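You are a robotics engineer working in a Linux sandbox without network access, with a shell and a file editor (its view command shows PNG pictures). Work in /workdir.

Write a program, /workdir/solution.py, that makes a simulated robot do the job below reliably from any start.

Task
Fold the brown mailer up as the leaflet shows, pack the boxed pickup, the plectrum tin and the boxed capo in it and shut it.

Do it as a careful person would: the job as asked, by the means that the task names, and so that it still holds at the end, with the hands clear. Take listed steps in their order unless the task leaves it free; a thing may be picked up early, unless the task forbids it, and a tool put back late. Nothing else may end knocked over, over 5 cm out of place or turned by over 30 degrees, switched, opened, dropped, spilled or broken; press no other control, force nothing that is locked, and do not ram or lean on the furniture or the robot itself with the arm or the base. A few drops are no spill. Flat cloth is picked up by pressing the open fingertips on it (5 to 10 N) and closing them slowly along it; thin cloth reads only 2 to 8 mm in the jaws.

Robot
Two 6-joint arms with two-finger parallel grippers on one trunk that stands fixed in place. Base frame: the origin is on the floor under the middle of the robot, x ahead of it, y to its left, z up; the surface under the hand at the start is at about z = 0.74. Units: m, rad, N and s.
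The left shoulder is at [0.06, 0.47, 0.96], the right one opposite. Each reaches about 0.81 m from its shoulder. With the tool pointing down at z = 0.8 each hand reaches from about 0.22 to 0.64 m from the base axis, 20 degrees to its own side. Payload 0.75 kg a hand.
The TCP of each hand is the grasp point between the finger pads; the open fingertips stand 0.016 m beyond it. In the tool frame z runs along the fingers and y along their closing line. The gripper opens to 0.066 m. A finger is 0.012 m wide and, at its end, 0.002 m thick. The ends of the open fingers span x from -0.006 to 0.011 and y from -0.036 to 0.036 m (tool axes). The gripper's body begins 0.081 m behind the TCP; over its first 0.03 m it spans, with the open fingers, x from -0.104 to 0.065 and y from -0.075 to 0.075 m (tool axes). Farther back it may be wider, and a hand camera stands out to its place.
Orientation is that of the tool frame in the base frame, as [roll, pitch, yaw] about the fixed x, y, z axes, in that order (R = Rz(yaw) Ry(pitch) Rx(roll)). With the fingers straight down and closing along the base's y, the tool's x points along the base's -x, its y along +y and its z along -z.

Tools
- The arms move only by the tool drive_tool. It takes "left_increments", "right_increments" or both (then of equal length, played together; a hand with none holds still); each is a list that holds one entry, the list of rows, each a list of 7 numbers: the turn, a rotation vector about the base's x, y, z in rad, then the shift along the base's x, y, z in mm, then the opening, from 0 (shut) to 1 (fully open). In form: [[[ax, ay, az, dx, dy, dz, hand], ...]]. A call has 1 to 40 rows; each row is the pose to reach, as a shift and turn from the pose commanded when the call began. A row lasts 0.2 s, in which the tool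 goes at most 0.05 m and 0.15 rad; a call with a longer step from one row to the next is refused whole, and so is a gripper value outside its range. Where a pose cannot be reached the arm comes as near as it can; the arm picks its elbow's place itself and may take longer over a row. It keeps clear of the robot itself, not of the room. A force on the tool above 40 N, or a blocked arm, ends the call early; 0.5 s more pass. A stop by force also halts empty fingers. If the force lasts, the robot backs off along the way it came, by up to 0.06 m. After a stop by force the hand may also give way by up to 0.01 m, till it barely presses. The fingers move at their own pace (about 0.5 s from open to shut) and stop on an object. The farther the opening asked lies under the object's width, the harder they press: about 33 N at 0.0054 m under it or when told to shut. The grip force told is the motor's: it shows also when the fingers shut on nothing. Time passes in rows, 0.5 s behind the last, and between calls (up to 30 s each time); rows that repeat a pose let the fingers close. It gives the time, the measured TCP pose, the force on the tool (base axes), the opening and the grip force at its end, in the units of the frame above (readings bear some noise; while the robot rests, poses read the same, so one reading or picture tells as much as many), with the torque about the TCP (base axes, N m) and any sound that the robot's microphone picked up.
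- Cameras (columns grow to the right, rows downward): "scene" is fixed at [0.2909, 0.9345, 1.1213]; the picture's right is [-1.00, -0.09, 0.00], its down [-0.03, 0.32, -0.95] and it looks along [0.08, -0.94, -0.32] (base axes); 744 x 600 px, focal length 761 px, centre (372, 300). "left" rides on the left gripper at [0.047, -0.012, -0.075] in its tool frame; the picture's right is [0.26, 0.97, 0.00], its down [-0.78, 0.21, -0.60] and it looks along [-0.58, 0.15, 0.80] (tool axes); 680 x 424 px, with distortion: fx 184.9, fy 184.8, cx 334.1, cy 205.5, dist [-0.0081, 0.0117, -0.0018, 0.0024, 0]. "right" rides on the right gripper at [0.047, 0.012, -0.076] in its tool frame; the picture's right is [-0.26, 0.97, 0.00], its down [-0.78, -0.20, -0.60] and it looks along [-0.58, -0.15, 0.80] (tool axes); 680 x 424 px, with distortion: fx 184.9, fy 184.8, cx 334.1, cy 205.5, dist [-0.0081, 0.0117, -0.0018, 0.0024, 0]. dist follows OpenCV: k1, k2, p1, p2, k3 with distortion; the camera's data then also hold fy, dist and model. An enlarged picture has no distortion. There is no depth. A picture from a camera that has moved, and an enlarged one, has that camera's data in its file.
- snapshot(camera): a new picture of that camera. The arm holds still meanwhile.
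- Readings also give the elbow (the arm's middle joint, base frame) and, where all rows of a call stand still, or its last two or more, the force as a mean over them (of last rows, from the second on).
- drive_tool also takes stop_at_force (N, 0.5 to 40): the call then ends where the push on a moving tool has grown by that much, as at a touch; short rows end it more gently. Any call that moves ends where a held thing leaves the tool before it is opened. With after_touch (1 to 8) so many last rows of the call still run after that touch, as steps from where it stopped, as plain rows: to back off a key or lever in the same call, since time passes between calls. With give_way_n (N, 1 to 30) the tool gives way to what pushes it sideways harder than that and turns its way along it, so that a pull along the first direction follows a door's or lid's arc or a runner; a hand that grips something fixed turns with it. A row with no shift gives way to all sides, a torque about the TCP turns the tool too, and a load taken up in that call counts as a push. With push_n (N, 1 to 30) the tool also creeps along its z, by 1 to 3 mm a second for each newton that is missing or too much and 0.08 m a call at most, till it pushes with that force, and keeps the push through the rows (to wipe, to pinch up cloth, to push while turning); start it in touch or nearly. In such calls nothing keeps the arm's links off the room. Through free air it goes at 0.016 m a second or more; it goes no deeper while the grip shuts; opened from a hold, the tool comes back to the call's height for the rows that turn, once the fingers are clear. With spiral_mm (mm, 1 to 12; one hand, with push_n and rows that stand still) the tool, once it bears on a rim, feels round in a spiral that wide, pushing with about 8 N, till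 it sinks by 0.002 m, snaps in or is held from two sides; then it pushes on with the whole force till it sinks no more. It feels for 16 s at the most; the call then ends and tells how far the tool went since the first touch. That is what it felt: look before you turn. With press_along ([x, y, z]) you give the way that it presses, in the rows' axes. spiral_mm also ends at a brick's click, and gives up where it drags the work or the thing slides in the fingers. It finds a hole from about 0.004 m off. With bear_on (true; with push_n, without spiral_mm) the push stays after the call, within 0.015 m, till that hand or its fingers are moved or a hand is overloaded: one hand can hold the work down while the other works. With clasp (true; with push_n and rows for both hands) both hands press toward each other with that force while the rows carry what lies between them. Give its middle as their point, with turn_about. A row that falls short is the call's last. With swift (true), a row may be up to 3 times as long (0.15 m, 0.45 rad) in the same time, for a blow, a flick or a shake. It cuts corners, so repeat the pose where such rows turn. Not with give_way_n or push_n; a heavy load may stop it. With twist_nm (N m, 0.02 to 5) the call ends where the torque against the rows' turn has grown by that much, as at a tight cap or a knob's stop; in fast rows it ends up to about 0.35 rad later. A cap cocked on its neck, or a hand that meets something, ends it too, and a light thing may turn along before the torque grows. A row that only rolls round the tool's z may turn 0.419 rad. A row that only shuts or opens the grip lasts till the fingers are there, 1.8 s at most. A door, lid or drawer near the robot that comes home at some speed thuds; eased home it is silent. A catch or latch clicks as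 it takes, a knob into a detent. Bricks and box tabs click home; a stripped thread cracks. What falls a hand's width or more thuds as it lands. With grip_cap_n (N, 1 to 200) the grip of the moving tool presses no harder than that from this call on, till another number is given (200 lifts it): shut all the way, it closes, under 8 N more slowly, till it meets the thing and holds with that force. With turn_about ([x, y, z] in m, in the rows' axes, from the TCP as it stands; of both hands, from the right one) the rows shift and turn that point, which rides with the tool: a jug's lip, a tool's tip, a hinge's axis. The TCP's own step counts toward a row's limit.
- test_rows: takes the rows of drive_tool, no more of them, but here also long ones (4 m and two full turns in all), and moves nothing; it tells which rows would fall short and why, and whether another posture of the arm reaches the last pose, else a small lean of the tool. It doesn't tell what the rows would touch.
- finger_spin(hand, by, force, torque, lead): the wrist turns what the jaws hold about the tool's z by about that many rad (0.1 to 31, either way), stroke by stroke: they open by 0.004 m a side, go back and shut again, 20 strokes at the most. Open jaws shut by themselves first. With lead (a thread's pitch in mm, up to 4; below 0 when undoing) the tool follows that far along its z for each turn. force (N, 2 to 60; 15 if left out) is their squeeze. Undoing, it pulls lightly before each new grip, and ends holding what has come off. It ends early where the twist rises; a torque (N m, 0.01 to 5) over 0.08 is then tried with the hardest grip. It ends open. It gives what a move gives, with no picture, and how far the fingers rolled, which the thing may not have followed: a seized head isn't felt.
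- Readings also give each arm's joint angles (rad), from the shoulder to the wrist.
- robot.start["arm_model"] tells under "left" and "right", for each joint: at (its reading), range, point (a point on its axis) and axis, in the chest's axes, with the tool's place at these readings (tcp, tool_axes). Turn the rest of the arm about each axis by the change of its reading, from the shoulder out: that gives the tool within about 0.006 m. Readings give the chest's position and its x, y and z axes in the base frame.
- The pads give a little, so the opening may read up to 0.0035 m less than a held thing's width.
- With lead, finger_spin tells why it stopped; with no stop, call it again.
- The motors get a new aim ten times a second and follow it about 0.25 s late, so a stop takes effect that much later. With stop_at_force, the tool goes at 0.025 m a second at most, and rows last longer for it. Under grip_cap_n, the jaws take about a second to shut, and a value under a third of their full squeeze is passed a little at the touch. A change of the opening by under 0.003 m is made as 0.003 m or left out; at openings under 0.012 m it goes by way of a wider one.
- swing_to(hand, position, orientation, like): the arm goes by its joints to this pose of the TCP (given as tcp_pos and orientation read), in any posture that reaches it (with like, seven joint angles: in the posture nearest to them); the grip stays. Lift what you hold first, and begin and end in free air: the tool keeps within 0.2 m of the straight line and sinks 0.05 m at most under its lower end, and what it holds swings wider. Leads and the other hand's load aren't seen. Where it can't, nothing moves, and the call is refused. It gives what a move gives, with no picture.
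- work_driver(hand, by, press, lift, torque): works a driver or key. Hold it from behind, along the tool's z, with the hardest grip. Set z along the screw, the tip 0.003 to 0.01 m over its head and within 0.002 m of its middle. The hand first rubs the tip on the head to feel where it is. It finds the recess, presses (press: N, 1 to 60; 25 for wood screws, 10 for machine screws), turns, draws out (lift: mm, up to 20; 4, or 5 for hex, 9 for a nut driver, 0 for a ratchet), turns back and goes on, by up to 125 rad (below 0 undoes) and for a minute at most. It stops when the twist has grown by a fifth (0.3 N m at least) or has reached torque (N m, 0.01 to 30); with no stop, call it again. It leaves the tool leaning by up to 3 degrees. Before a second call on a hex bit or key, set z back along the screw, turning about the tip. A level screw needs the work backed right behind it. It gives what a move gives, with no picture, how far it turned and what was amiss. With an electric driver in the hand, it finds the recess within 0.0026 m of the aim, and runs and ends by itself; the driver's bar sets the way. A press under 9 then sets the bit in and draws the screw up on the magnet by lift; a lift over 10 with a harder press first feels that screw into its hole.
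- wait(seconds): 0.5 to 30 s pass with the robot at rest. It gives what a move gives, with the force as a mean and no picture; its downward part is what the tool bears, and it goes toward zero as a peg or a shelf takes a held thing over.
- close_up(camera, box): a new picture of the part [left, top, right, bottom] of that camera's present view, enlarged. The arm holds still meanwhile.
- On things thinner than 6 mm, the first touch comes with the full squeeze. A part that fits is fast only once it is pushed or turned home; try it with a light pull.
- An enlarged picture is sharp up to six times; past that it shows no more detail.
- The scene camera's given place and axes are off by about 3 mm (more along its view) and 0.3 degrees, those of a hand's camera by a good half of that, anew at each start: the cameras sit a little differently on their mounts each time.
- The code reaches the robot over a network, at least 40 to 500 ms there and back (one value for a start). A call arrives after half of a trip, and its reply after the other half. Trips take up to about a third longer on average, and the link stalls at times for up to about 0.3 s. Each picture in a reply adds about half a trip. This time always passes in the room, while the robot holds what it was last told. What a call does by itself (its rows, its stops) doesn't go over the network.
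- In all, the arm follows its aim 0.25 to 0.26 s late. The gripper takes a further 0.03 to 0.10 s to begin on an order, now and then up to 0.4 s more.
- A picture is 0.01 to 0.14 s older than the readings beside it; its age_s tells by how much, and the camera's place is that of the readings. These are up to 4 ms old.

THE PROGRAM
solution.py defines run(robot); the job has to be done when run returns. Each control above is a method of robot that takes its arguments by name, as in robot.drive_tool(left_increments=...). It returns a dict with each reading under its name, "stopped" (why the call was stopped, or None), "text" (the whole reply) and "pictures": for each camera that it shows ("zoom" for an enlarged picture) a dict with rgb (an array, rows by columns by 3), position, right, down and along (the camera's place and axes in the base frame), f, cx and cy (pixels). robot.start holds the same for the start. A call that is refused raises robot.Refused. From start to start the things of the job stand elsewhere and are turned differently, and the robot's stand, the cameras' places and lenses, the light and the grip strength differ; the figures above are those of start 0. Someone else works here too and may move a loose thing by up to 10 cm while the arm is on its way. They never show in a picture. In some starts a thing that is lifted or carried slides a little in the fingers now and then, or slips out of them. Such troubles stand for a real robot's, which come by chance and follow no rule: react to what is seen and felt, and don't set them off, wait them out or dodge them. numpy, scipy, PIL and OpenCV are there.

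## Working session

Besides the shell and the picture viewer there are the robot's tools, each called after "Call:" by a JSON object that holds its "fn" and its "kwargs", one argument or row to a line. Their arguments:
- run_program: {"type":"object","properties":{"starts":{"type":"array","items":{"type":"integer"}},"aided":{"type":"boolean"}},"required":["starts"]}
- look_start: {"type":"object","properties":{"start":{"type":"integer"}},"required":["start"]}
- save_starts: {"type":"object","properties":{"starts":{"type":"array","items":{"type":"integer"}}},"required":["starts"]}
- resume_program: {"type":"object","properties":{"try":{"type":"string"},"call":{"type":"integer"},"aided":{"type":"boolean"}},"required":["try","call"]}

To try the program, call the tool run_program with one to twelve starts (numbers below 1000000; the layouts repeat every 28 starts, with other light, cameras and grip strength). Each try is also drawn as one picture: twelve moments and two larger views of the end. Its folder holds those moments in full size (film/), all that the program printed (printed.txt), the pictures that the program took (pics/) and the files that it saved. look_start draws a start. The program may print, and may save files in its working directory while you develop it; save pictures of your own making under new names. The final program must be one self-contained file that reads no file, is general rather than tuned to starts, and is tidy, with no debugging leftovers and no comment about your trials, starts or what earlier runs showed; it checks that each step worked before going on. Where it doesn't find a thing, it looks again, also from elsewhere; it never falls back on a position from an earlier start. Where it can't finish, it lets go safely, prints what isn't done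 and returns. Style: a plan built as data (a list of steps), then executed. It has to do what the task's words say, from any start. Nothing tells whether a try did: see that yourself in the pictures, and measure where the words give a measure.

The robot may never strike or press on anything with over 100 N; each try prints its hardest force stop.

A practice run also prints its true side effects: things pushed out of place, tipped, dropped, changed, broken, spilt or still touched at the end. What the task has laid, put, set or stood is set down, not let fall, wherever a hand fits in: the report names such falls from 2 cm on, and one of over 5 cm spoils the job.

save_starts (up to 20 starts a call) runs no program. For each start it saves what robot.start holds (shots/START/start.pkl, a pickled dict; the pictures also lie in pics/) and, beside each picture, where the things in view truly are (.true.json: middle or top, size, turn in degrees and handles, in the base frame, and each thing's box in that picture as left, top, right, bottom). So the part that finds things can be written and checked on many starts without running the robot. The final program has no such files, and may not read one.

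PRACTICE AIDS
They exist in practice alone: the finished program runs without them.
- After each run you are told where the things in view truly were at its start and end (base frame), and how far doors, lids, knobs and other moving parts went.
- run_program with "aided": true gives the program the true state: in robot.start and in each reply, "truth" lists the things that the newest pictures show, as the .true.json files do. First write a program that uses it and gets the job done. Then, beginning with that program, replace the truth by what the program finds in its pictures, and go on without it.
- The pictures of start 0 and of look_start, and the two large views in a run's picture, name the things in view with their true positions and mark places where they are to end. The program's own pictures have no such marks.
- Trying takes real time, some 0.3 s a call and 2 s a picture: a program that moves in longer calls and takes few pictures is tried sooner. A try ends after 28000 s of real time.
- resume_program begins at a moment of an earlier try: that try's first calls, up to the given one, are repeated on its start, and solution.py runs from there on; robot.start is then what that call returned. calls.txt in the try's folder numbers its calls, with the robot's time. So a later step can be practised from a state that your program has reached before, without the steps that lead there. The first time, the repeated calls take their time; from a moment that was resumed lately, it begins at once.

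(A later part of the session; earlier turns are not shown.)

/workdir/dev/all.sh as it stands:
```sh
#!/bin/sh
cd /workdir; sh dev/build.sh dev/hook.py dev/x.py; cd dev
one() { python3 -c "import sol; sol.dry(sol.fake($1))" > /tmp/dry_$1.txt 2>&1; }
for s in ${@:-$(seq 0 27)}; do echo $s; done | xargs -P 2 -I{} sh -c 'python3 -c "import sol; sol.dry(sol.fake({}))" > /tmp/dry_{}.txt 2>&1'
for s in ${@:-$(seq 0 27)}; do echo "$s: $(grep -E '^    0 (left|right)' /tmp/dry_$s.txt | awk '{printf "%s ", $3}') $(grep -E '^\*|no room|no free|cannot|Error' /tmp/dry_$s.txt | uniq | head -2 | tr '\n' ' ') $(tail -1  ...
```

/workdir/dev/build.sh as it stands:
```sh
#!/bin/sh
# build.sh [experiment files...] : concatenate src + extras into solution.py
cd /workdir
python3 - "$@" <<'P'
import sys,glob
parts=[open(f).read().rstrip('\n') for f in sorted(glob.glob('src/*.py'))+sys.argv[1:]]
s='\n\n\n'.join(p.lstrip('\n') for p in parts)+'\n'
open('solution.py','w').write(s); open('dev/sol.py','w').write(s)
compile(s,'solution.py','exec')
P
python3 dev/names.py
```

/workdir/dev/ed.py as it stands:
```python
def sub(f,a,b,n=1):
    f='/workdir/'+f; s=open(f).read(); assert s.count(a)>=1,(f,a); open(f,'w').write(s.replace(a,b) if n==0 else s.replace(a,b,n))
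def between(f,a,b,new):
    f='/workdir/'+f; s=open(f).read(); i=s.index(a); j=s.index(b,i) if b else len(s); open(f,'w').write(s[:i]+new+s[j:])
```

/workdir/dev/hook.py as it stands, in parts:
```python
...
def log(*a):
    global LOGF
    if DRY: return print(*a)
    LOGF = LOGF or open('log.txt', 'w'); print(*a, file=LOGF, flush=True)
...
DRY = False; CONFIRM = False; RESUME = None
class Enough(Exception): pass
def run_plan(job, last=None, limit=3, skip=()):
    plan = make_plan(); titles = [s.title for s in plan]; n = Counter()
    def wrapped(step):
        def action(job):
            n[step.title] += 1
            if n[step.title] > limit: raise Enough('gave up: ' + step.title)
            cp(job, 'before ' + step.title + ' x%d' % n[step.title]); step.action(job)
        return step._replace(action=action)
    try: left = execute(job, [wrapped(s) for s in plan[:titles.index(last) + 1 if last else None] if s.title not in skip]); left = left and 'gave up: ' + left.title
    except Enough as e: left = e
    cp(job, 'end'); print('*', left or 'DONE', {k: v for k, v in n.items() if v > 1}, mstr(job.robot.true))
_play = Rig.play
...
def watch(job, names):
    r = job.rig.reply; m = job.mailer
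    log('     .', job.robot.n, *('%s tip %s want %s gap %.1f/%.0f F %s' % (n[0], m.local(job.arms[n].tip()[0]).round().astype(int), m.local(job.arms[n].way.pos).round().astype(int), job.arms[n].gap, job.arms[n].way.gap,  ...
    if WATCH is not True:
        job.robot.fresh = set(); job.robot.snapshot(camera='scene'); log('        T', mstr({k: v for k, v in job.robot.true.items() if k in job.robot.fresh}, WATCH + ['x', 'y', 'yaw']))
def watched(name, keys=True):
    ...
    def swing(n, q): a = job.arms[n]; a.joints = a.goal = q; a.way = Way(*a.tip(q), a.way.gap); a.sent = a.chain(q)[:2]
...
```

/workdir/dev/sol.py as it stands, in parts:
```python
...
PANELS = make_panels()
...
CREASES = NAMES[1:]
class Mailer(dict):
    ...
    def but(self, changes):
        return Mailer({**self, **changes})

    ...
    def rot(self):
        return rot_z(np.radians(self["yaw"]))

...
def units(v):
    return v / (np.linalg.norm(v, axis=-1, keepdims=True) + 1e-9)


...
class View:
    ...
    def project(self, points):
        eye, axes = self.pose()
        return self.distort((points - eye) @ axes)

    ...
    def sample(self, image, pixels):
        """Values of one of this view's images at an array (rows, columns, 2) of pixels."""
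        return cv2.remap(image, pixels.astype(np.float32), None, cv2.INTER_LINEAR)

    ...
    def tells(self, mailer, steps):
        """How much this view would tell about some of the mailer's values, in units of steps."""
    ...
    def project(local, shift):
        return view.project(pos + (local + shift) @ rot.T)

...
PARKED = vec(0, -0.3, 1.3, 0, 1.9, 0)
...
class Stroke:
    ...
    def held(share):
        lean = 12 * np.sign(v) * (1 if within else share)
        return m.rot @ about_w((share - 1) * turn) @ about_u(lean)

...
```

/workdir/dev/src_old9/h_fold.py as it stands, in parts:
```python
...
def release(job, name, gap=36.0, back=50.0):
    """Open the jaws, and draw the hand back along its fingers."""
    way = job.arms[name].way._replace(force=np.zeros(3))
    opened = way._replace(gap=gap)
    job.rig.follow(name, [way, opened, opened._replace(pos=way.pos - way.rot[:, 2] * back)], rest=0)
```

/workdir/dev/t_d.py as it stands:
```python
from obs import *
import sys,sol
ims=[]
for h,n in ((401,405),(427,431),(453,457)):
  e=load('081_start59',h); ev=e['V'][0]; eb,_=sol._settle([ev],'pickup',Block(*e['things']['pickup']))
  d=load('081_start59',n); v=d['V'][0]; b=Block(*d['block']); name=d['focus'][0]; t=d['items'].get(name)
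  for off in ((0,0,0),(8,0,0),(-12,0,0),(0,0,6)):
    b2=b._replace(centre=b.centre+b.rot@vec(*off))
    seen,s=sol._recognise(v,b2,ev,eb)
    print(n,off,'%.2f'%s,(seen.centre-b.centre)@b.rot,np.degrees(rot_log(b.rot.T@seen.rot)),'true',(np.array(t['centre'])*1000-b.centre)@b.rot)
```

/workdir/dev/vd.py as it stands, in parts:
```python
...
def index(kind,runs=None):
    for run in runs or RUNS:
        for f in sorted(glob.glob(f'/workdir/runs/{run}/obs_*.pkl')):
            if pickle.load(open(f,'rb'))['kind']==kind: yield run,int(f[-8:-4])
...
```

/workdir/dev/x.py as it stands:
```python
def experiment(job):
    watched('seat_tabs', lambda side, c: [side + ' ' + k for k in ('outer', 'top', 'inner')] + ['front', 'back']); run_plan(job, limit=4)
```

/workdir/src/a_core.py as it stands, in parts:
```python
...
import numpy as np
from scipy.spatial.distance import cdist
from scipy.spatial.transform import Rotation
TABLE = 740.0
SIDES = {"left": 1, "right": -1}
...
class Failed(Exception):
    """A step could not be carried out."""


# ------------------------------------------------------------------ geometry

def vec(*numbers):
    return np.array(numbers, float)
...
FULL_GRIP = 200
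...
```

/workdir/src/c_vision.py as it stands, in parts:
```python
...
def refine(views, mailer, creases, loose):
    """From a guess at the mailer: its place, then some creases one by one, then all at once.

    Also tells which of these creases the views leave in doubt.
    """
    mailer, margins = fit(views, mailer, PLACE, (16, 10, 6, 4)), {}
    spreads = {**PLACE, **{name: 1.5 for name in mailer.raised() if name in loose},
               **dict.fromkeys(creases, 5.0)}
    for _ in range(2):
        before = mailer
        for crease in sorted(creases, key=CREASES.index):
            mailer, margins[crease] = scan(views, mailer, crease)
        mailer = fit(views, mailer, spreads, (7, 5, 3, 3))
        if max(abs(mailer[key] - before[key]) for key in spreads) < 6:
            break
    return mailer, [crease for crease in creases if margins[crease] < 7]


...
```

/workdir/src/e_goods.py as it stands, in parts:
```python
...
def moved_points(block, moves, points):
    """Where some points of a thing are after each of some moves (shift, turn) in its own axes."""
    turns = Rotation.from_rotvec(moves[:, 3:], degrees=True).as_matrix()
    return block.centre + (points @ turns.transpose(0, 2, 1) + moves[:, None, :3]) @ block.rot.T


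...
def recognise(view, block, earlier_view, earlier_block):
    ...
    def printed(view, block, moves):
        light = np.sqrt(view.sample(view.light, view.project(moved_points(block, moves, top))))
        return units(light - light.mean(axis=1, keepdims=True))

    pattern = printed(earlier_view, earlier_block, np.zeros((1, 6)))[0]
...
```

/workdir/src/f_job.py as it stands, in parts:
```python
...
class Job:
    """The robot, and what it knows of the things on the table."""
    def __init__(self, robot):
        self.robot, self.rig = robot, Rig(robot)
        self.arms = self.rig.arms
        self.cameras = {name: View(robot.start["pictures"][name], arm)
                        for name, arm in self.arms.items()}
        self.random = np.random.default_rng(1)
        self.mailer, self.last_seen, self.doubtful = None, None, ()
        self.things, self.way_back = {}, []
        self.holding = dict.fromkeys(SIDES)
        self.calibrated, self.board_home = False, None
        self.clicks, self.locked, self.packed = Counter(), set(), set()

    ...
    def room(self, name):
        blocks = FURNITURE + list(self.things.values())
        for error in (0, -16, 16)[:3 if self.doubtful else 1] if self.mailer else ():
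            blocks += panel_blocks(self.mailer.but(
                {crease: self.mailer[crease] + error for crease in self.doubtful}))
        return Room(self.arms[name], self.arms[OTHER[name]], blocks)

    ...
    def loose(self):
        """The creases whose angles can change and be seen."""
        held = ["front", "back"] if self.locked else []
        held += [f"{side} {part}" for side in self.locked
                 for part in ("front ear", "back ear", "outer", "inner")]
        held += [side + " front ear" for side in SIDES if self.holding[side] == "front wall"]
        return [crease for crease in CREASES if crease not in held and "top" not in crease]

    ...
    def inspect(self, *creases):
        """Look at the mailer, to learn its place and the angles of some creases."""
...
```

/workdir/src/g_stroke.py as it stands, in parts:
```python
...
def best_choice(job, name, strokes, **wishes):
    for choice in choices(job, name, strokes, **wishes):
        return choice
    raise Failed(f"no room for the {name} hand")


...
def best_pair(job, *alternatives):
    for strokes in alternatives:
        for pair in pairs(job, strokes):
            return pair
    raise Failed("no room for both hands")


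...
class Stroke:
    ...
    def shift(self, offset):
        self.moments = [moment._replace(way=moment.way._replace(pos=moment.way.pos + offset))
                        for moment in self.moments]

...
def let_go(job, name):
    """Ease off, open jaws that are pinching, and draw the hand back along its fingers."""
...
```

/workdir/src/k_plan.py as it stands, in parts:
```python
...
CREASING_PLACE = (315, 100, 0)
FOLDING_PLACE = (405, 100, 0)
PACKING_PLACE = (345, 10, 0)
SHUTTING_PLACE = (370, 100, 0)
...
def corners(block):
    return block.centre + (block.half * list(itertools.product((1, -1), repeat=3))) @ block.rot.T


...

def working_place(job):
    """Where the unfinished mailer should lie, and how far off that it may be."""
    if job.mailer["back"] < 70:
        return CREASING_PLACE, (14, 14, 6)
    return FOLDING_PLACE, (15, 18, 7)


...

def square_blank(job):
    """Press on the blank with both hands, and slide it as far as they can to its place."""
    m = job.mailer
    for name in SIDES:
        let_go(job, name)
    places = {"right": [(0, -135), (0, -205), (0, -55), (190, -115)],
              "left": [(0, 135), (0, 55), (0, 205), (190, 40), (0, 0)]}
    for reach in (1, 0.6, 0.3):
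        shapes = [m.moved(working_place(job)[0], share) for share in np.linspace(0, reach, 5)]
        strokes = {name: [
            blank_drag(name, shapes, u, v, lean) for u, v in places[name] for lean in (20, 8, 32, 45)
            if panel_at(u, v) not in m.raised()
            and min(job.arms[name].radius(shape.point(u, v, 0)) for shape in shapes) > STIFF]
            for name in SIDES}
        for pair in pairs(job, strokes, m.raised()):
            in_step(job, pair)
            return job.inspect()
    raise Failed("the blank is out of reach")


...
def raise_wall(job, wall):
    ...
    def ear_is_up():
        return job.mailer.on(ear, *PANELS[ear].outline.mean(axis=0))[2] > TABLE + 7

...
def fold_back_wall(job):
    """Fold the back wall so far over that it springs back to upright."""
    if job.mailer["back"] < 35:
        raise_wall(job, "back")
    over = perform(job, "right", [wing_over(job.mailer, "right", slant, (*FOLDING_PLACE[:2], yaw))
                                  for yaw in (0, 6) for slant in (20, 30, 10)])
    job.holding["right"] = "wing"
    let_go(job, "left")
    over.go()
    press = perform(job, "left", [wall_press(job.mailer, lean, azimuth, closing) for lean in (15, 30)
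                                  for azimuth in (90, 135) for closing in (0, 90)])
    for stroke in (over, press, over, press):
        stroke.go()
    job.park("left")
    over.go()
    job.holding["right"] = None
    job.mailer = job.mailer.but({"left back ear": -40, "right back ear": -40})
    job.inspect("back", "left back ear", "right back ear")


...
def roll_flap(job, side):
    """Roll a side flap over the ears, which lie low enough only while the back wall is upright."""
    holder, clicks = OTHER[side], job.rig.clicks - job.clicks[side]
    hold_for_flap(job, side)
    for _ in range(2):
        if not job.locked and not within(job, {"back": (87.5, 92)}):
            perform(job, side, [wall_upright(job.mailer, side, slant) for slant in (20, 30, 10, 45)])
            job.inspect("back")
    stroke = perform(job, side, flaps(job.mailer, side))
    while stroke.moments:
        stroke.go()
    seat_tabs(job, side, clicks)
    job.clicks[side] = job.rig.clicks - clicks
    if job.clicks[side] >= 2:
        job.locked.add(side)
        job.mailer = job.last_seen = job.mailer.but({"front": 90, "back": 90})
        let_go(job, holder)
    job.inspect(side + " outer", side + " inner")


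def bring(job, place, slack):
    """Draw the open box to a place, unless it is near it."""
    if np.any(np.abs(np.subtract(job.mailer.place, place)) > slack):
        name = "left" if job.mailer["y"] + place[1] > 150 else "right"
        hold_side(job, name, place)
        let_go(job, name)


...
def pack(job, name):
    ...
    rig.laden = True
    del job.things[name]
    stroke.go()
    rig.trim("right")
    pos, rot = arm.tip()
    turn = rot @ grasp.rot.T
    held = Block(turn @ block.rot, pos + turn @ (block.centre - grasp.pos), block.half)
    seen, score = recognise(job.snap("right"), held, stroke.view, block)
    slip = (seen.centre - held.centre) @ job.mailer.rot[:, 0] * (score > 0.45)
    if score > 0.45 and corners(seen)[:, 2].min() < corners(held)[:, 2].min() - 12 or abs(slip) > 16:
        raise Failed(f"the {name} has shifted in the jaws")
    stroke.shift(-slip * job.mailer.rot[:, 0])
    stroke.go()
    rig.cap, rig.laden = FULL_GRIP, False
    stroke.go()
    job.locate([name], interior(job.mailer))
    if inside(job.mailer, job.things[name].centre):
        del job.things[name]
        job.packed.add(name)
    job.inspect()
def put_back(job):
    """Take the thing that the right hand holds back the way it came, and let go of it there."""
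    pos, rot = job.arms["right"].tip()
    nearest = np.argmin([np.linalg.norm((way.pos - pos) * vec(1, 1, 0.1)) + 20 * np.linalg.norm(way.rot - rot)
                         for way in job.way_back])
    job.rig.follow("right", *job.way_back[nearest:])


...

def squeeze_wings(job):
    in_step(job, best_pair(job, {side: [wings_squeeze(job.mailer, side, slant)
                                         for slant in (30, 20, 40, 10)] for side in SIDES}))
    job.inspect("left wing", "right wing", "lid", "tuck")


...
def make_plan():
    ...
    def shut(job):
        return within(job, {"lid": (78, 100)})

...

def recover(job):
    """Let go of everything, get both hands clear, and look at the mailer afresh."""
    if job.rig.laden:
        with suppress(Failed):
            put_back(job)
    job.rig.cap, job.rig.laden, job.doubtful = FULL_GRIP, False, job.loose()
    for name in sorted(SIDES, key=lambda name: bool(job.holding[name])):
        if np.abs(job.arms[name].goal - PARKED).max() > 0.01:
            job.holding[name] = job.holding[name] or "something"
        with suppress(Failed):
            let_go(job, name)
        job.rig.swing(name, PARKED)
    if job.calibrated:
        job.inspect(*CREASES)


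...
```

View /workdir/dev/m.png

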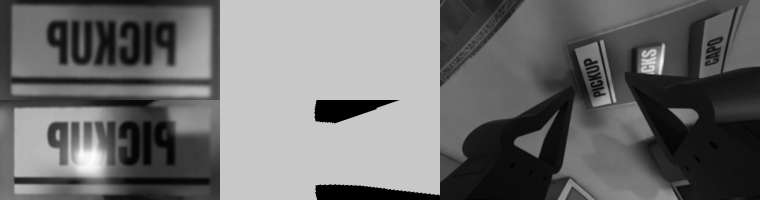

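```bash
cd /workdir; python3 - <<'P'
import sys; sys.path.insert(0,'dev')
from ed import *
f='src/e_goods.py'
sub(f,'''        light = np.sqrt(view.sample(view.light, view.project(moved_points(block, moves, top))))
        return units(light - light.mean(axis=1, keepdims=True))
''','''        light = np.log(view.sample(view.light, view.project(moved_points(block, moves, top))) + 0.02)
        surround = uniform_filter(light.reshape(-1, 40, 14), (1, 7, 5)).reshape(light.shape)
        return units(np.tanh((light - surround) * 4))
''')
sub('src/a_core.py','from scipy.spatial.distance','from scipy.ndimage import uniform_filter\nfrom scipy.spatial.distance')
P
sh dev/build.sh dev/hook.py dev/x.py; cd dev; sed -i 's/for off in .*/for off in ((0,0,0),(14,0,0),(-14,0,0),(0,0,8),(30,0,0)):/' t_d.py; python3 t_d.py
```

```text
405 (0, 0, 0) 0.90 [0.5 0.6 2.4] [-0.   0.4 -0.1] true [-2.2 -0.2  2.4]
405 (14, 0, 0) 0.90 [0.6 0.6 2.3] [-0.   0.4 -0.2] true [-2.2 -0.2  2.4]
405 (-14, 0, 0) 0.90 [0.6 0.7 2.2] [-0.  -0.2  0.3] true [-2.2 -0.2  2.4]
405 (0, 0, 8) 0.90 [0.6 0.8 2.4] [0.1 0.3 0.2] true [-2.2 -0.2  2.4]
405 (30, 0, 0) 0.59 [22.2  1.4  2. ] [-0.1  6.1  1. ] true [-2.2 -0.2  2.4]
431 (0, 0, 0) 0.90 [-0.6  0.7 -1.7] [-0.   2.6 -0.5] true [-2.3 -0.6 -2. ]
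431 (14, 0, 0) 0.90 [-0.6  0.7 -1.8] [-0.   2.5 -0.5] true [-2.3 -0.6 -2. ]
431 (-14, 0, 0) 0.90 [-0.5  0.7 -1.8] [-0.   2.1 -0.6] true [-2.3 -0.6 -2. ]
431 (0, 0, 8) 0.85 [-1.3  1.  -0.1] [-0.   6.1  0.2] true [-2.3 -0.6 -2. ]
431 (30, 0, 0) 0.60 [10.8  0.8 -2.2] [-0.   3.9 -0.3] true [-2.3 -0.6 -2. ]
457 (0, 0, 0) 0.91 [-1.9  0.4  2.2] [-0.   0.9  0.2] true [-4.2 -0.6  2.3]
457 (14, 0, 0) 0.91 [-1.9  0.5  2.2] [-0.   1.   0.1] true [-4.2 -0.6  2.3]
457 (-14, 0, 0) 0.91 [-1.9  0.5  2.1] [0.  0.7 0.1] true [-4.2 -0.6  2.3]
457 (0, 0, 8) 0.91 [-2.   0.6  2.3] [0.  1.2 0.3] true [-4.2 -0.6  2.3]
457 (30, 0, 0) 0.59 [14.5  1.   1.9] [0.1 5.1 0.6] true [-4.2 -0.6  2.3]
```

```bash
cd /workdir; python3 - <<'P'
import sys; sys.path.insert(0,'dev')
from ed import *
sub('src/a_core.py','''    """A step could not be carried out."""
''','''    """A step could not be carried out."""


class Cramped(Failed):
    """A hand has no room for what it is to do."""
''')
sub('src/g_stroke.py','raise Failed(f"no room','raise Cramped(f"no room',0)
sub('src/g_stroke.py','raise Failed("no room','raise Cramped("no room',0)
sub('src/f_job.py','''        self.calibrated, self.board_home = False, None
        self.clicks, self.locked, self.packed = Counter(), set(), set()''','''        self.calibrated, self.cramped, self.board_home = False, False, None
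        self.clicks, self.locked, self.packed, self.doubted = Counter(), set(), set(), set()''')
sub('src/c_vision.py','''    return mailer, [crease for crease in creases if margins''','''    mailer = mailer.but({crease: max(mailer[crease], 0) for crease in CREASES
                         if PANELS[crease].parent == "base"})
    return mailer, [crease for crease in creases if margins''')
f='src/k_plan.py'
sub(f,'FOLDING_PLACE = (405, 100, 0)','FOLDING_PLACE = (405, 98, -4)')
between(f,'def working_place(job):','def square_blank','''def is_near(job, place, slack):
    """Whether the mailer lies near a place; it has to be nearer after a hand has lacked room."""
    return np.all(np.abs(np.subtract(job.mailer.place, place)) * (3 if job.cramped else 1) < slack)


def working_place(job):
    return CREASING_PLACE if job.mailer["back"] < 70 else FOLDING_PLACE


def blank_is_square(job):
    return (job.locked or is_near(job, working_place(job), (15, 15, 6))
            or (job.mailer["front"] > 42 and not job.cramped))


''')
sub(f,'''    m = job.mailer
    for name in SIDES:
        let_go(job, name)
    places''','''    m, job.cramped = job.mailer, False
    for name in SIDES:
        let_go(job, name)
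    places''')
sub(f,'working_place(job)[0]','working_place(job)')
sub(f,'> TABLE + 7','> TABLE + 9.5')
sub(f,'for yaw in (0, 6) for slant in (20, 30, 10)])','for yaw in (-5, 0) for slant in (20, 30, 10)])')
sub(f,'''    job.inspect(side + " outer", side + " inner")''','''    job.inspect(side + " outer", side + " inner", holder + " front ear", holder + " back ear")''')
sub(f,'''    if np.any(np.abs(np.subtract(job.mailer.place, place)) > slack):''','''    if not is_near(job, place, slack):''')
between(f,'''    slip = (seen.centre - held.centre)''','''    stroke.shift(''','''    if score < 0.65 and name in job.doubted:
        seen = held
    elif score < 0.65:
        job.doubted.add(name)
        raise Failed(f"the {name} does not sit in the jaws as it should")
    slip = (seen.centre - held.centre) @ job.mailer.rot[:, 0]
    if abs(slip) > 16 or corners(seen)[:, 2].min() < corners(held)[:, 2].min() - 12:
        raise Failed(f"the {name} has slid in the jaws")
''')
between(f,'def recover(job):',None,'''def release(job):
    """Set down or let go of whatever the hands hold, and take them clear."""
    with suppress(Failed, job.robot.Refused):
        if job.rig.laden:
            put_back(job)
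    job.rig.cap, job.rig.laden, job.doubtful = FULL_GRIP, False, job.loose()
    for name in sorted(SIDES, key=lambda name: bool(job.holding[name])):
        if np.abs(job.arms[name].goal - PARKED).max() > 0.01:
            job.holding[name] = job.holding[name] or "something"
        with suppress(Failed, job.robot.Refused):
            let_go(job, name)
        with suppress(job.robot.Refused):
            job.rig.swing(name, PARKED)


def recover(job):
    """After trouble: get both hands clear, and look at the mailer afresh."""
    for _ in range(3):
        release(job)
        with suppress(Failed, job.robot.Refused):
            return job.calibrated and job.inspect(*CREASES)


def execute(job, plan):
    """Always carry out the first step that is not done, till none is left or one keeps failing."""
    misses = Counter()
    for _ in range(3 * len(plan)):
        step = next((step for step in plan if not step.check(job)), None)
        if step is None or misses[step] == 5:
            break
        try:
            step.action(job)
            job.cramped = False
        except (Failed, job.robot.Refused) as trouble:
            print(f"{step.title}: {trouble}")
            job.cramped = isinstance(trouble, Cramped)
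            recover(job)
        misses[step] = 0 if step.check(job) else misses[step] + 1


def run(robot):
    job, plan = Job(robot), make_plan()
    try:
        execute(job, plan)
    finally:
        release(job)
    undone = [step.title for step in plan if not job.board_home is not None or not step.check(job)]
    print("Not done: " + "; ".join(undone) if undone else "The mailer is folded, packed and shut.")
''')
sub(f,'''    undone = [step.title for step in plan if not job.board_home is not None or not step.check(job)]
''','''    undone = [step.title for step in itertools.dropwhile(lambda step: step.check(job), plan)]
''')
sub(f,'''    m, job.cramped = job.mailer, False
    for name in SIDES:
        let_go(job, name)
    places''','''    m = job.mailer
    for name in SIDES:
        let_go(job, name)
    places''')
f='dev/hook.py'
sub(f,'''    try: left = execute(job, [wrapped(s) for s in plan[:titles.index(last) + 1 if last else None] if s.title not in skip]); left = left and 'gave up: ' + left.title
    except Enough as e: left = e
''','''    plan = [wrapped(s) for s in plan[:titles.index(last) + 1 if last else None] if s.title not in skip]
    try: execute(job, plan); left = next(('gave up: ' + s.title for s in plan if not s.check(job)), None)
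    except Enough as e: left = e
    if not DRY: release(job); job.robot.snapshot(camera='scene')
''')
P
cat dev/names.py; sh dev/dry.sh 2 | tail -40 | cut -c1-150 | grep -v '^    0'
```

```text
"undefined global names in solution.py"
import dis, builtins, types, runpy, sys
src=open('/workdir/solution.py').read(); g=runpy.run_path('/workdir/solution.py'); stored=set(); used={}
def walk(c):
    for i in dis.get_instructions(c):
        if i.opname=='LOAD_GLOBAL': used.setdefault(i.argval,c.co_name)
    for k in c.co_consts:
        if isinstance(k,types.CodeType): walk(k)
walk(compile(src,'s','exec'))
bad={k:v for k,v in used.items() if k not in g and not hasattr(builtins,k) and k!='JOB'}
if bad: print('UNDEFINED',bad)
== before fold the front wall up and its left ear in x1 t=600
== before fold the front wall up and its right ear in x1 t=822
== before lift the right side flap x1 t=950
== before roll the right side wall over x1 t=1022
== before lift the left side flap x1 t=1109
== before roll the left side wall over x1 t=1220
== before pack the pickup x1 t=1306
== before pack the tin x1 t=1420
== before pack the capo x1 t=1531
== before bend the tuck flap x1 t=1633
== before bend the wings x1 t=1757
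== before turn the wings in x1 t=1943
== before shut the lid x1 t=2008
== end t=2087
* DONE {} x=307 y=152 yaw=11
cpu 39 s, robot 2087 s
```

```bash
cd /workdir; python3 - <<'P'
import sys; sys.path.insert(0,'dev')
from ed import *
sub('src/k_plan.py','''def squeeze_wings(job):
''','''def squeeze_wings(job):
    bring(job, SHUTTING_PLACE, (30, 30, 12))
''')
P
time sh dev/all.sh 12 14 15 17 18 20
```

```text
12: 15 13 15 15 14 15 11 15 15 10 9 3 12 10 10 7 1 9 14 11 8 13 15 8 3 4 3 6 0 1 11 15 14 15 15 15  * DONE {} x=349 y=96 yaw=13  cpu 36 s, robot 2169 s
14: 15 15 4 15 14 15 11 15 15 10 9 3 12 10 10 7 1 8 14 3 2 13 15 8 4 4 -7 6 0 1 11 15 14 15 15 14  * DONE {} x=338 y=289 yaw=5  cpu 38 s, robot 2163 s
15: 15 15 11 15 14 15 11 15 15 10 9 3 12 10 10 7 1 9 14 11 8 13 15 8 -0 -0 -3 6 0 1 11 15 14 15 15 15  * DONE {} x=299 y=243 yaw=-26  cpu 33 s, robot 2145 s
17: 13 15 15 14 15 11 15 15 10 9 3 12 10 10 7 1 4 14 -0 -2 13 15 8 4 4 -2 6 0 1 11 15 14 15 15  * DONE {} x=326 y=37 yaw=18  cpu 37 s, robot 2076 s
18: 15 15 12 15 14 15 5 15 15 10 9 3 12 10 10 7 1 2 14 -3 -4 13 15 8 -1 -5 -1 6 0 1 11 15 14 15 15 15  * DONE {} x=312 y=187 yaw=37  cpu 35 s, robot 2142 s
20: 15 13 7 14 8 15 14 15 11 15 15 10 9 3 12 10 10 7 1 9 14 6 4 13 15 8 -0 -0 -1 6 0 1 11 15 14 15 15 15  * DONE {'lay the blank square': 2} x=383 y=263 yaw=23  cpu 45 s, robot 2198 s
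real	2m2.433s
user	3m47.386s
sys	0m0.626s
```

Call:
{"fn": "run_program", "kwargs": {
  "starts": [68,70,71,73,74,76],
  "aided": true
}}

```text
start 68: the program ran to its end; ended at 1802 s after 515 calls; force stops 0; side effects: wj order board was pushed out of place; picture: runs/082_start68/film.png
truly, at the start (base frame, m): brown mailer middle [0.349, 0.096, 0.741], turned -77.0 degrees; boxed pickup middle [0.541, -0.182, 0.758], turned -67.0 degrees; brown mailer inside top [0.353, 0.097, 0.743], turned -77.0 degrees; plectrum tin middle [0.464, -0.21, 0.756], turned -76.0 degrees; boxed capo middle [0.39, -0.236, 0.756], turned -65.0 degrees; order board middle [0.467, -0.209, 0.744], turned -70.0 degrees; brown mailer front wall middle [0.255, 0.075, 0.741], turned to 0.0 degrees (shut 90.0, open 0.0); brown mailer back wall middle [0.444, 0.118, 0.741], turned to -0.0 degrees (shut 90.0, open 0.0); brown mailer left outer wall middle [0.319, 0.227, 0.741], turned to 0.0 degrees (shut 90.0, open 0.0); brown mailer right outer wall middle [0.379, -0.034, 0.741], turned to 0.0 degrees (shut 90.0, open 0.0); brown mailer left front ear middle [0.228, 0.194, 0.741], turned to -0.0 degrees (shut 90.0, open 0.0); brown mailer left back ear middle [0.415, 0.237, 0.741], turned to 0.0 degrees (shut 90.0, open 0.0); brown mailer right front ear middle [0.284, -0.045, 0.741], turned to -0.0 degrees (shut 90.0, open 0.0); brown mailer left wall top middle [0.31, 0.265, 0.741], turned to 0.0 degrees (shut 90.0, open 0.0); brown mailer right back ear middle [0.47, -0.001, 0.741], turned to 0.0 degrees (shut 90.0, open 0.0); brown mailer right wall top middle [0.388, -0.072, 0.741], turned to 0.0 degrees (shut 90.0, open 0.0)
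truly, at the end (base frame, m): brown mailer middle [0.35, 0.008, 0.741], turned -91.0 degrees; boxed pickup middle [0.375, -0.113, 0.75], turned -1.0 degrees; plectrum tin middle [0.487, -0.276, 0.756], turned -77.0 degrees; boxed capo middle [0.414, -0.302, 0.756], turned -66.0 degrees
truly, parts that move: brown mailer front wall turns from 90 (shut) to 0 (open) degrees: 0 at the start, 0 to 90.6 on the way, 89.8 at the end; brown mailer back wall turns from 90 (shut) to 0 (open) degrees: -0 at the start, -0 to 156.6 on the way, 90.7 at the end; brown mailer left outer wall turns from 90 (shut) to 0 (open) degrees: 0 at the start, -0.1 to 90.3 on the way, 89.6 at the end; brown mailer right outer wall turns from 90 (shut) to 0 (open) degrees: 0 at the start, 0 to 90.3 on the way, 89.6 at the end; brown mailer left front ear turns from 90 (shut) to 0 (open) degrees: -0 at the start, -0 to 151.6 on the way, 89.6 at the end; brown mailer left back ear turns from 90 (shut) to 0 (open) degrees: 0 at the start, -60 to 131 on the way, 89.6 at the end; brown mailer right front ear turns from 90 (shut) to 0 (open) degrees: -0 at the start, -0 to 151.1 on the way, 89.6 at the end; brown mailer left wall top turns from 90 (shut) to 0 (open) degrees: 0 at the start, 0 to 85.1 on the way, 84.6 at the end
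pack the tin: the left arm did not get where it was sent
pack the tin: the left arm did not get where it was sent
pack the tin: no room for the right hand
pack the tin: no room for the right hand
* gave up: pack the tin {'lay the blank square': 2, 'pack the tin': 5} x=350 y=8 front=90 back=91 LO=90 RO=90 LFE=90 LBE=90 RFE=90 LT=85 RBE=90 RT=92 LI=95 lid=17 RI=87 RW=5

start 70: the program ran to its end; ended at 2240 s after 651 calls; force stops 0; side effects: none; picture: runs/082_start70/film.png
truly, at the start (base frame, m): brown mailer middle [0.337, 0.289, 0.741], turned -85.0 degrees; boxed pickup middle [0.239, -0.172, 0.758], turned 114.0 degrees; brown mailer inside top [0.341, 0.29, 0.743], turned -85.0 degrees; plectrum tin middle [0.316, -0.143, 0.756], turned 105.0 degrees; boxed capo middle [0.389, -0.116, 0.756], turned 116.0 degrees; order board middle [0.312, -0.144, 0.744], turned 111.0 degrees; brown mailer right inner wall middle [0.356, 0.079, 0.741], turned to 0.0 degrees (shut 90.0, open 0.0); brown mailer right wall top middle [0.352, 0.117, 0.741], turned to 0.0 degrees (shut 90.0, open 0.0); brown mailer right outer wall middle [0.349, 0.156, 0.741], turned to 0.0 degrees (shut 90.0, open 0.0); brown mailer back wall middle [0.434, 0.298, 0.741], turned to -0.0 degrees (shut 90.0, open 0.0); brown mailer right front ear middle [0.253, 0.159, 0.741], turned to -0.0 degrees (shut 90.0, open 0.0); brown mailer front wall middle [0.241, 0.281, 0.741], turned to 0.0 degrees (shut 90.0, open 0.0); brown mailer right back ear middle [0.443, 0.176, 0.741], turned to 0.0 degrees (shut 90.0, open 0.0); brown mailer left outer wall middle [0.326, 0.423, 0.741], turned to 0.0 degrees (shut 90.0, open 0.0); brown mailer left back ear middle [0.422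, 0.42, 0.741], turned to 0.0 degrees (shut 90.0, open 0.0); brown mailer left front ear middle [0.232, 0.403, 0.741], turned to -0.0 degrees (shut 90.0, open 0.0)
truly, at the end (base frame, m): brown mailer middle [0.375, 0.098, 0.741], turned -92.0 degrees
truly, parts that move: brown mailer right inner wall turns from 90 (shut) to 0 (open) degrees: 0 at the start, -0.1 to 104.2 on the way, 98.6 at the end; brown mailer right wall top turns from 90 (shut) to 0 (open) degrees: 0 at the start, -0.1 to 80.8 on the way, 80.8 at the end; brown mailer right outer wall turns from 90 (shut) to 0 (open) degrees: 0 at the start, 0 to 90.3 on the way, 89.7 at the end; brown mailer back wall turns from 90 (shut) to 0 (open) degrees: -0 at the start, -0 to 155.9 on the way, 91.1 at the end; brown mailer right front ear turns from 90 (shut) to 0 (open) degrees: -0 at the start, -0 to 144.2 on the way, 89.6 at the end; brown mailer front wall turns from 90 (shut) to 0 (open) degrees: 0 at the start, 0 to 91.5 on the way, 89.3 at the end; brown mailer right back ear turns from 90 (shut) to 0 (open) degrees: 0 at the start, -57.9 to 138.6 on the way, 89.6 at the end; brown mailer left outer wall turns from 90 (shut) to 0 (open) degrees: 0 at the start, 0 to 90.3 on the way, 89.6 at the end
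find the goods: the tin is not in view
* DONE {'find the goods': 2, 'lay the blank square': 2, 'bend the tuck flap': 2} x=375 y=98 yaw=-2 RI=99 RT=81 RO=90 back=91 RFE=90 front=89 RBE=90 LO=90 LBE=90 LFE=90 RW=98 lid=91 LT=85 LI=95 LW=98 tuck=88

start 71: the program ran to its end; ended at 2387 s after 681 calls; force stops 0; side effects: none; picture: runs/082_start71/film.png
truly, at the start (base frame, m): brown mailer middle [0.299, 0.243, 0.741], turned -116.0 degrees; boxed pickup middle [0.443, -0.25, 0.758], turned -153.0 degrees; brown mailer inside top [0.303, 0.241, 0.743], turned -116.0 degrees; plectrum tin middle [0.409, -0.175, 0.756], turned -162.0 degrees; boxed capo middle [0.377, -0.104, 0.756], turned -151.0 degrees; brown mailer back wall middle [0.386, 0.2, 0.741], turned to -0.0 degrees (shut 90.0, open 0.0); brown mailer left back ear middle [0.439, 0.311, 0.741], turned to 0.0 degrees (shut 90.0, open 0.0); brown mailer left outer wall middle [0.358, 0.363, 0.741], turned to 0.0 degrees (shut 90.0, open 0.0); brown mailer right back ear middle [0.331, 0.091, 0.741], turned to 0.0 degrees (shut 90.0, open 0.0); brown mailer lid middle [0.472, 0.158, 0.741], turned to -0.0 degrees (shut 90.0, open 0.0); brown mailer front wall middle [0.212, 0.286, 0.741], turned to 0.0 degrees (shut 90.0, open 0.0); brown mailer right outer wall middle [0.24, 0.123, 0.741], turned to 0.0 degrees (shut 90.0, open 0.0); brown mailer left wall top middle [0.375, 0.398, 0.741], turned to 0.0 degrees (shut 90.0, open 0.0); brown mailer left lid wing middle [0.522, 0.26, 0.741], turned to 0.0 degrees (shut 90.0, open 0.0); brown mailer left front ear middle [0.267, 0.395, 0.741], turned to -0.0 degrees (shut 90.0, open 0.0); brown mailer right lid wing middle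 [0.422, 0.056, 0.741], turned to 0.0 degrees (shut 90.0, open 0.0)
truly, at the end (base frame, m): 
truly, parts that move: brown mailer back wall turns from 90 (shut) to 0 (open) degrees: -0 at the start, -0 to 150.7 on the way, 91.1 at the end; brown mailer left back ear turns from 90 (shut) to 0 (open) degrees: 0 at the start, -39.3 to 135.9 on the way, 89.5 at the end; brown mailer left outer wall turns from 90 (shut) to 0 (open) degrees: 0 at the start, 0 to 90.3 on the way, 89.6 at the end; brown mailer right back ear turns from 90 (shut) to 0 (open) degrees: 0 at the start, -39.2 to 134.3 on the way, 89.6 at the end; brown mailer lid turns from 90 (shut) to 0 (open) degrees: -0 at the start, -7.5 to 91.1 on the way, 91.1 at the end; brown mailer front wall turns from 90 (shut) to 0 (open) degrees: 0 at the start, 0 to 92 on the way, 89.3 at the end; brown mailer right outer wall turns from 90 (shut) to 0 (open) degrees: 0 at the start, 0 to 90.3 on the way, 89.7 at the end; brown mailer left wall top turns from 90 (shut) to 0 (open) degrees: 0 at the start, 0 to 86.5 on the way, 86 at the end
pack the capo: the capo does not sit in the jaws as it should
* DONE {'lay the blank square': 3, 'pack the capo': 2, 'bend the tuck flap': 2} x=370 y=102 yaw=-4 back=91 LBE=90 LO=90 RBE=90 lid=91 front=89 RO=90 LT=86 LW=98 LFE=90 RW=98 RT=79 RFE=90 RI=100 tuck=88 LI=93

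start 73: the program ran to its end; ended at 2421 s after 672 calls; force stops 0; side effects: none; picture: runs/082_start73/film.png
truly, at the start (base frame, m): brown mailer middle [0.326, 0.037, 0.741], turned -72.0 degrees; boxed pickup middle [0.421, -0.27, 0.758], turned -51.0 degrees; brown mailer inside top [0.33, 0.038, 0.743], turned -72.0 degrees; plectrum tin middle [0.355, -0.317, 0.756], turned -60.0 degrees; boxed capo middle [0.291, -0.363, 0.756], turned -49.0 degrees; brown mailer front wall middle [0.234, 0.008, 0.741], turned to 0.0 degrees (shut 90.0, open 0.0); brown mailer left front ear middle [0.198, 0.125, 0.741], turned to -0.0 degrees (shut 90.0, open 0.0); brown mailer left outer wall middle [0.286, 0.165, 0.741], turned to 0.0 degrees (shut 90.0, open 0.0); brown mailer back wall middle [0.419, 0.066, 0.741], turned to -0.0 degrees (shut 90.0, open 0.0); brown mailer right front ear middle [0.272, -0.109, 0.741], turned to -0.0 degrees (shut 90.0, open 0.0); brown mailer right outer wall middle [0.367, -0.091, 0.741], turned to 0.0 degrees (shut 90.0, open 0.0); order board middle [0.358, -0.315, 0.744], turned -54.0 degrees; brown mailer left wall top middle [0.274, 0.202, 0.741], turned to 0.0 degrees (shut 90.0, open 0.0); brown mailer left back ear middle [0.38, 0.183, 0.741], turned to 0.0 degrees (shut 90.0, open 0.0); brown mailer right wall top middle [0.378, -0.128, 0.741], turned to 0.0 degrees (shut 90.0, open 0.0); brown mailer right back ear middle [0.454, -0.051, 0.741], turned to 0.0 degrees (shut 90.0, open 0.0)
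truly, at the end (base frame, m): brown mailer inside top [0.374, 0.096, 0.743], turned -89.0 degrees
truly, parts that move: brown mailer front wall turns from 90 (shut) to 0 (open) degrees: 0 at the start, 0 to 89.6 on the way, 89.3 at the end; brown mailer left front ear turns from 90 (shut) to 0 (open) degrees: -0 at the start, -0 to 153.8 on the way, 89.5 at the end; brown mailer left outer wall turns from 90 (shut) to 0 (open) degrees: 0 at the start, 0 to 90.3 on the way, 89.6 at the end; brown mailer back wall turns from 90 (shut) to 0 (open) degrees: -0 at the start, -0 to 160.6 on the way, 91.1 at the end; brown mailer right front ear turns from 90 (shut) to 0 (open) degrees: -0 at the start, -0 to 141.6 on the way, 89.6 at the end; brown mailer right outer wall turns from 90 (shut) to 0 (open) degrees: 0 at the start, 0 to 90.3 on the way, 89.7 at the end; brown mailer left wall top turns from 90 (shut) to 0 (open) degrees: 0 at the start, 0 to 94.9 on the way, 92.9 at the end; brown mailer left back ear turns from 90 (shut) to 0 (open) degrees: 0 at the start, -72.9 to 125 on the way, 89.5 at the end
find the goods: the pickup is not in view
pack the capo: the capo does not sit in the jaws as it should
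* DONE {'find the goods': 2, 'lay the blank square': 2, 'pack the capo': 2, 'bend the tuck flap': 2} x=370 y=96 front=89 LFE=90 LO=90 back=91 RFE=90 RO=90 LT=93 LBE=90 RT=80 RBE=90 LI=87 LW=98 lid=91 RW=98 tuck=88 RI=99

start 74: the program ran to its end; ended at 2508 s after 655 calls; force stops 0; side effects: none; picture: runs/082_start74/film.png
truly, at the start (base frame, m): brown mailer middle [0.312, 0.187, 0.741], turned -53.0 degrees; boxed pickup middle [0.333, -0.127, 0.758], turned 2.0 degrees; brown mailer inside top [0.315, 0.19, 0.743], turned -53.0 degrees; plectrum tin middle [0.332, -0.209, 0.756], turned -7.0 degrees; boxed capo middle [0.331, -0.287, 0.756], turned 4.0 degrees; order board middle [0.332, -0.205, 0.744], turned -1.0 degrees; brown mailer right outer wall middle [0.394, 0.081, 0.741], turned to 0.0 degrees (shut 90.0, open 0.0); brown mailer right front ear middle [0.311, 0.032, 0.741], turned to -0.0 degrees (shut 90.0, open 0.0); brown mailer front wall middle [0.235, 0.129, 0.741], turned to 0.0 degrees (shut 90.0, open 0.0); brown mailer right wall top middle [0.417, 0.05, 0.741], turned to 0.0 degrees (shut 90.0, open 0.0); brown mailer right back ear middle [0.463, 0.148, 0.741], turned to 0.0 degrees (shut 90.0, open 0.0); brown mailer back wall middle [0.389, 0.246, 0.741], turned to -0.0 degrees (shut 90.0, open 0.0); brown mailer right inner wall middle [0.441, 0.02, 0.741], turned to 0.0 degrees (shut 90.0, open 0.0); brown mailer left outer wall middle [0.231, 0.294, 0.741], turned to 0.0 degrees (shut 90.0, open 0.0); brown mailer left front ear middle [0.162, 0.226, 0.741], turned to -0.0 degrees (shut 90.0, open 0.0); brown mailer right lid wing middle [0.534, 0.214, 0.741], turned to 0.0 degrees (shut 90.0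, open 0.0)
truly, at the end (base frame, m): brown mailer middle [0.375, 0.099, 0.741], turned -91.0 degrees
truly, parts that move: brown mailer right outer wall turns from 90 (shut) to 0 (open) degrees: 0 at the start, -0.4 to 90.3 on the way, 89.6 at the end; brown mailer right front ear turns from 90 (shut) to 0 (open) degrees: -0 at the start, -0 to 141 on the way, 89.5 at the end; brown mailer front wall turns from 90 (shut) to 0 (open) degrees: 0 at the start, 0 to 90.7 on the way, 89.3 at the end; brown mailer right wall top turns from 90 (shut) to 0 (open) degrees: 0 at the start, 0 to 86.3 on the way, 84.6 at the end; brown mailer right back ear turns from 90 (shut) to 0 (open) degrees: 0 at the start, -57.1 to 127.5 on the way, 89.5 at the end; brown mailer back wall turns from 90 (shut) to 0 (open) degrees: -0 at the start, -0 to 155.7 on the way, 91.1 at the end; brown mailer right inner wall turns from 90 (shut) to 0 (open) degrees: 0 at the start, 0 to 111.6 on the way, 94.7 at the end; brown mailer left outer wall turns from 90 (shut) to 0 (open) degrees: 0 at the start, 0 to 90.3 on the way, 89.6 at the end
* DONE {'lay the blank square': 3, 'bend the tuck flap': 2} x=375 y=99 RO=90 RFE=90 front=89 RT=85 RBE=90 back=91 RI=95 LO=90 LFE=90 RW=98 LBE=90 LT=87 lid=91 LI=92 LW=97 tuck=88

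start 76: the program ran to its end; ended at 2669 s after 698 calls; force stops 0; side effects: none; picture: runs/082_start76/film.png
truly, at the start (base frame, m): brown mailer middle [0.383, 0.263, 0.741], turned -67.0 degrees; boxed pickup middle [0.328, -0.097, 0.758], turned 61.0 degrees; brown mailer inside top [0.386, 0.264, 0.743], turned -67.0 degrees; plectrum tin middle [0.398, -0.14, 0.756], turned 52.0 degrees; boxed capo middle [0.465, -0.181, 0.756], turned 63.0 degrees; brown mailer back wall middle [0.472, 0.301, 0.741], turned to -0.0 degrees (shut 90.0, open 0.0); brown mailer left back ear middle [0.422, 0.413, 0.741], turned to 0.0 degrees (shut 90.0, open 0.0); brown mailer left outer wall middle [0.33, 0.386, 0.741], turned to 0.0 degrees (shut 90.0, open 0.0); brown mailer lid middle [0.559, 0.339, 0.741], turned to -0.0 degrees (shut 90.0, open 0.0); brown mailer left lid wing middle [0.515, 0.443, 0.741], turned to 0.0 degrees (shut 90.0, open 0.0); brown mailer left wall top middle [0.314, 0.421, 0.741], turned to 0.0 degrees (shut 90.0, open 0.0); brown mailer right back ear middle [0.519, 0.188, 0.741], turned to 0.0 degrees (shut 90.0, open 0.0); brown mailer left inner wall middle [0.299, 0.456, 0.741], turned to 0.0 degrees (shut 90.0, open 0.0); brown mailer front wall middle [0.294, 0.224, 0.741], turned to 0.0 degrees (shut 90.0, open 0.0); brown mailer left front ear middle [0.246, 0.337, 0.741], turned to -0.0 degrees (shut 90.0, open 0.0); brown mailer right lid wing middle [0.605, 0.235, 0.741], turned to 0.0 degrees (shut 90.0, open 0.0)
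truly, at the end (base frame, m): 
truly, parts that move: brown mailer back wall turns from 90 (shut) to 0 (open) degrees: -0 at the start, -0 to 161.6 on the way, 91 at the end; brown mailer left back ear turns from 90 (shut) to 0 (open) degrees: 0 at the start, -76 to 131.5 on the way, 89.5 at the end; brown mailer left outer wall turns from 90 (shut) to 0 (open) degrees: 0 at the start, 0 to 90.3 on the way, 89.6 at the end; brown mailer lid turns from 90 (shut) to 0 (open) degrees: -0 at the start, -8.2 to 91.2 on the way, 91.2 at the end; brown mailer left lid wing turns from 90 (shut) to 0 (open) degrees: 0 at the start, -0.4 to 155.8 on the way, 97.6 at the end; brown mailer left wall top turns from 90 (shut) to 0 (open) degrees: 0 at the start, 0 to 89.2 on the way, 86.9 at the end; brown mailer right back ear turns from 90 (shut) to 0 (open) degrees: 0 at the start, -76 to 139.6 on the way, 89.5 at the end; brown mailer left inner wall turns from 90 (shut) to 0 (open) degrees: 0 at the start, 0 to 109.9 on the way, 92.5 at the end
* DONE {'lay the blank square': 4, 'turn the left back ear in': 2, 'bend the tuck flap': 2} x=367 y=95 yaw=-2 back=91 LBE=90 LO=90 lid=91 LW=98 LT=87 RBE=90 LI=92 front=89 LFE=90 RW=98 RFE=90 RO=90 RT=83 RI=96 tuck=88
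```

```bash
cd /workdir
cp -r src src_082; grep -v -E '^     \. |^        T' runs/082_start68/log.txt | awk '/before pack the pickup x1/{p=1} p' | cut -c1-210 | head -60
```

```text
== CP 398 before pack the pickup x1 t=1392
  goods 403 v2 board [ 490 -271] 110 e4 pickup [ 563 -245] 114 e4 tin [ 486 -272] 103 e4 capo [ 413 -301] 114 e1
    403 right 4 at [ 214. -248.   14.] lean 16 az 114 close -156 q345 [-0.3  1.3 -1.4]
    settle 406 pickup 0.82 [-0.8 -0.6] -1.4
    inhand 411 pickup 0.89 [ 1.6  1.2 -1.5] [-0.  -3.4  1. ] gap 41.6 true [ 0.   2.9 -2.3]
  goods 428 v6 pickup [347 -39] 3 e5
  look 441 v5 a0.77 x=241 y=188 yaw=-5 moved [-105  182   -5]
== CP 441 before pack the tin x1 t=1542
    441 left 7 at [-20.  95.  42.] lean 15 az 180 close -90 q345 [0.4 0.5 1.8]
  look 455 v3 a0.83 front=90 back=90 lid=18 tuck=1 LFE=90 LBE=90 LW=-2 LO=90 LT=90 LI=90 RFE=90 RBE=90 RW=6 RO=90 RT=90 RI=90 x=241 y=188 yaw=-5 moved [0 0 0]
== CP 455 before pack the tin x2 t=1607
    455 left 7 at [-20.  95.  42.] lean 15 az -180 close -90 q345 [0.4 0.5 1.8]
  look 468 v3 a0.73 front=90 back=90 lid=18 tuck=0 LFE=90 LBE=90 LW=-1 LO=90 LT=90 LI=90 RFE=90 RBE=90 RW=5 RO=90 RT=90 RI=90 x=240 y=188 yaw=-5 moved [-1  1  0]
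== CP 468 before pack the tin x3 t=1642
    468 left 7 at [-20.  95.  42.] lean 15 az 180 close -90 q345 [0.4 0.5 1.8]
  look 480 v3 a0.72 x=346 y=10 yaw=0 moved [1 0 0]
  goods 487 v2 board [ 490 -271] 110 e4 tin [ 486 -272] 104 e4 capo [ 413 -299] 117 e3
     opt 0 -11 tuck#22@16 | -18 lid#24@18
     opt 1 -11 tuck#22@16 | -18 lid#24@18
     opt 2 -28 RW#24@5 | -18 lid#24@18
     opt 3 -11 tuck#22@16 | -18 lid#24@18
     opt 4 -17 RW#18@13 | -19 RW#21@13
     opt 5 -11 tuck#22@16 | -18 lid#24@18
  look 497 v3 a0.69 front=90 back=90 lid=17 tuck=-1 LFE=90 LBE=90 LW=-3 LO=90 LT=90 LI=90 RFE=90 RBE=90 RW=5 RO=90 RT=90 RI=90 x=346 y=9 yaw=0 moved [ 0 -1  0]
== CP 497 before pack the tin x4 t=1744
  goods 502 v2 board [ 490 -271] 110 e4 tin [ 486 -273] 104 e3 capo [ 414 -300] 115 e2
  look 512 v3 a0.74 front=90 back=90 lid=17 tuck=-1 LFE=90 LBE=90 LW=-2 LO=90 LT=90 LI=90 RFE=90 RBE=90 RW=6 RO=90 RT=90 RI=90 x=345 y=9 yaw=-0 moved [-1  0  0]
== CP 515 end t=1801
```

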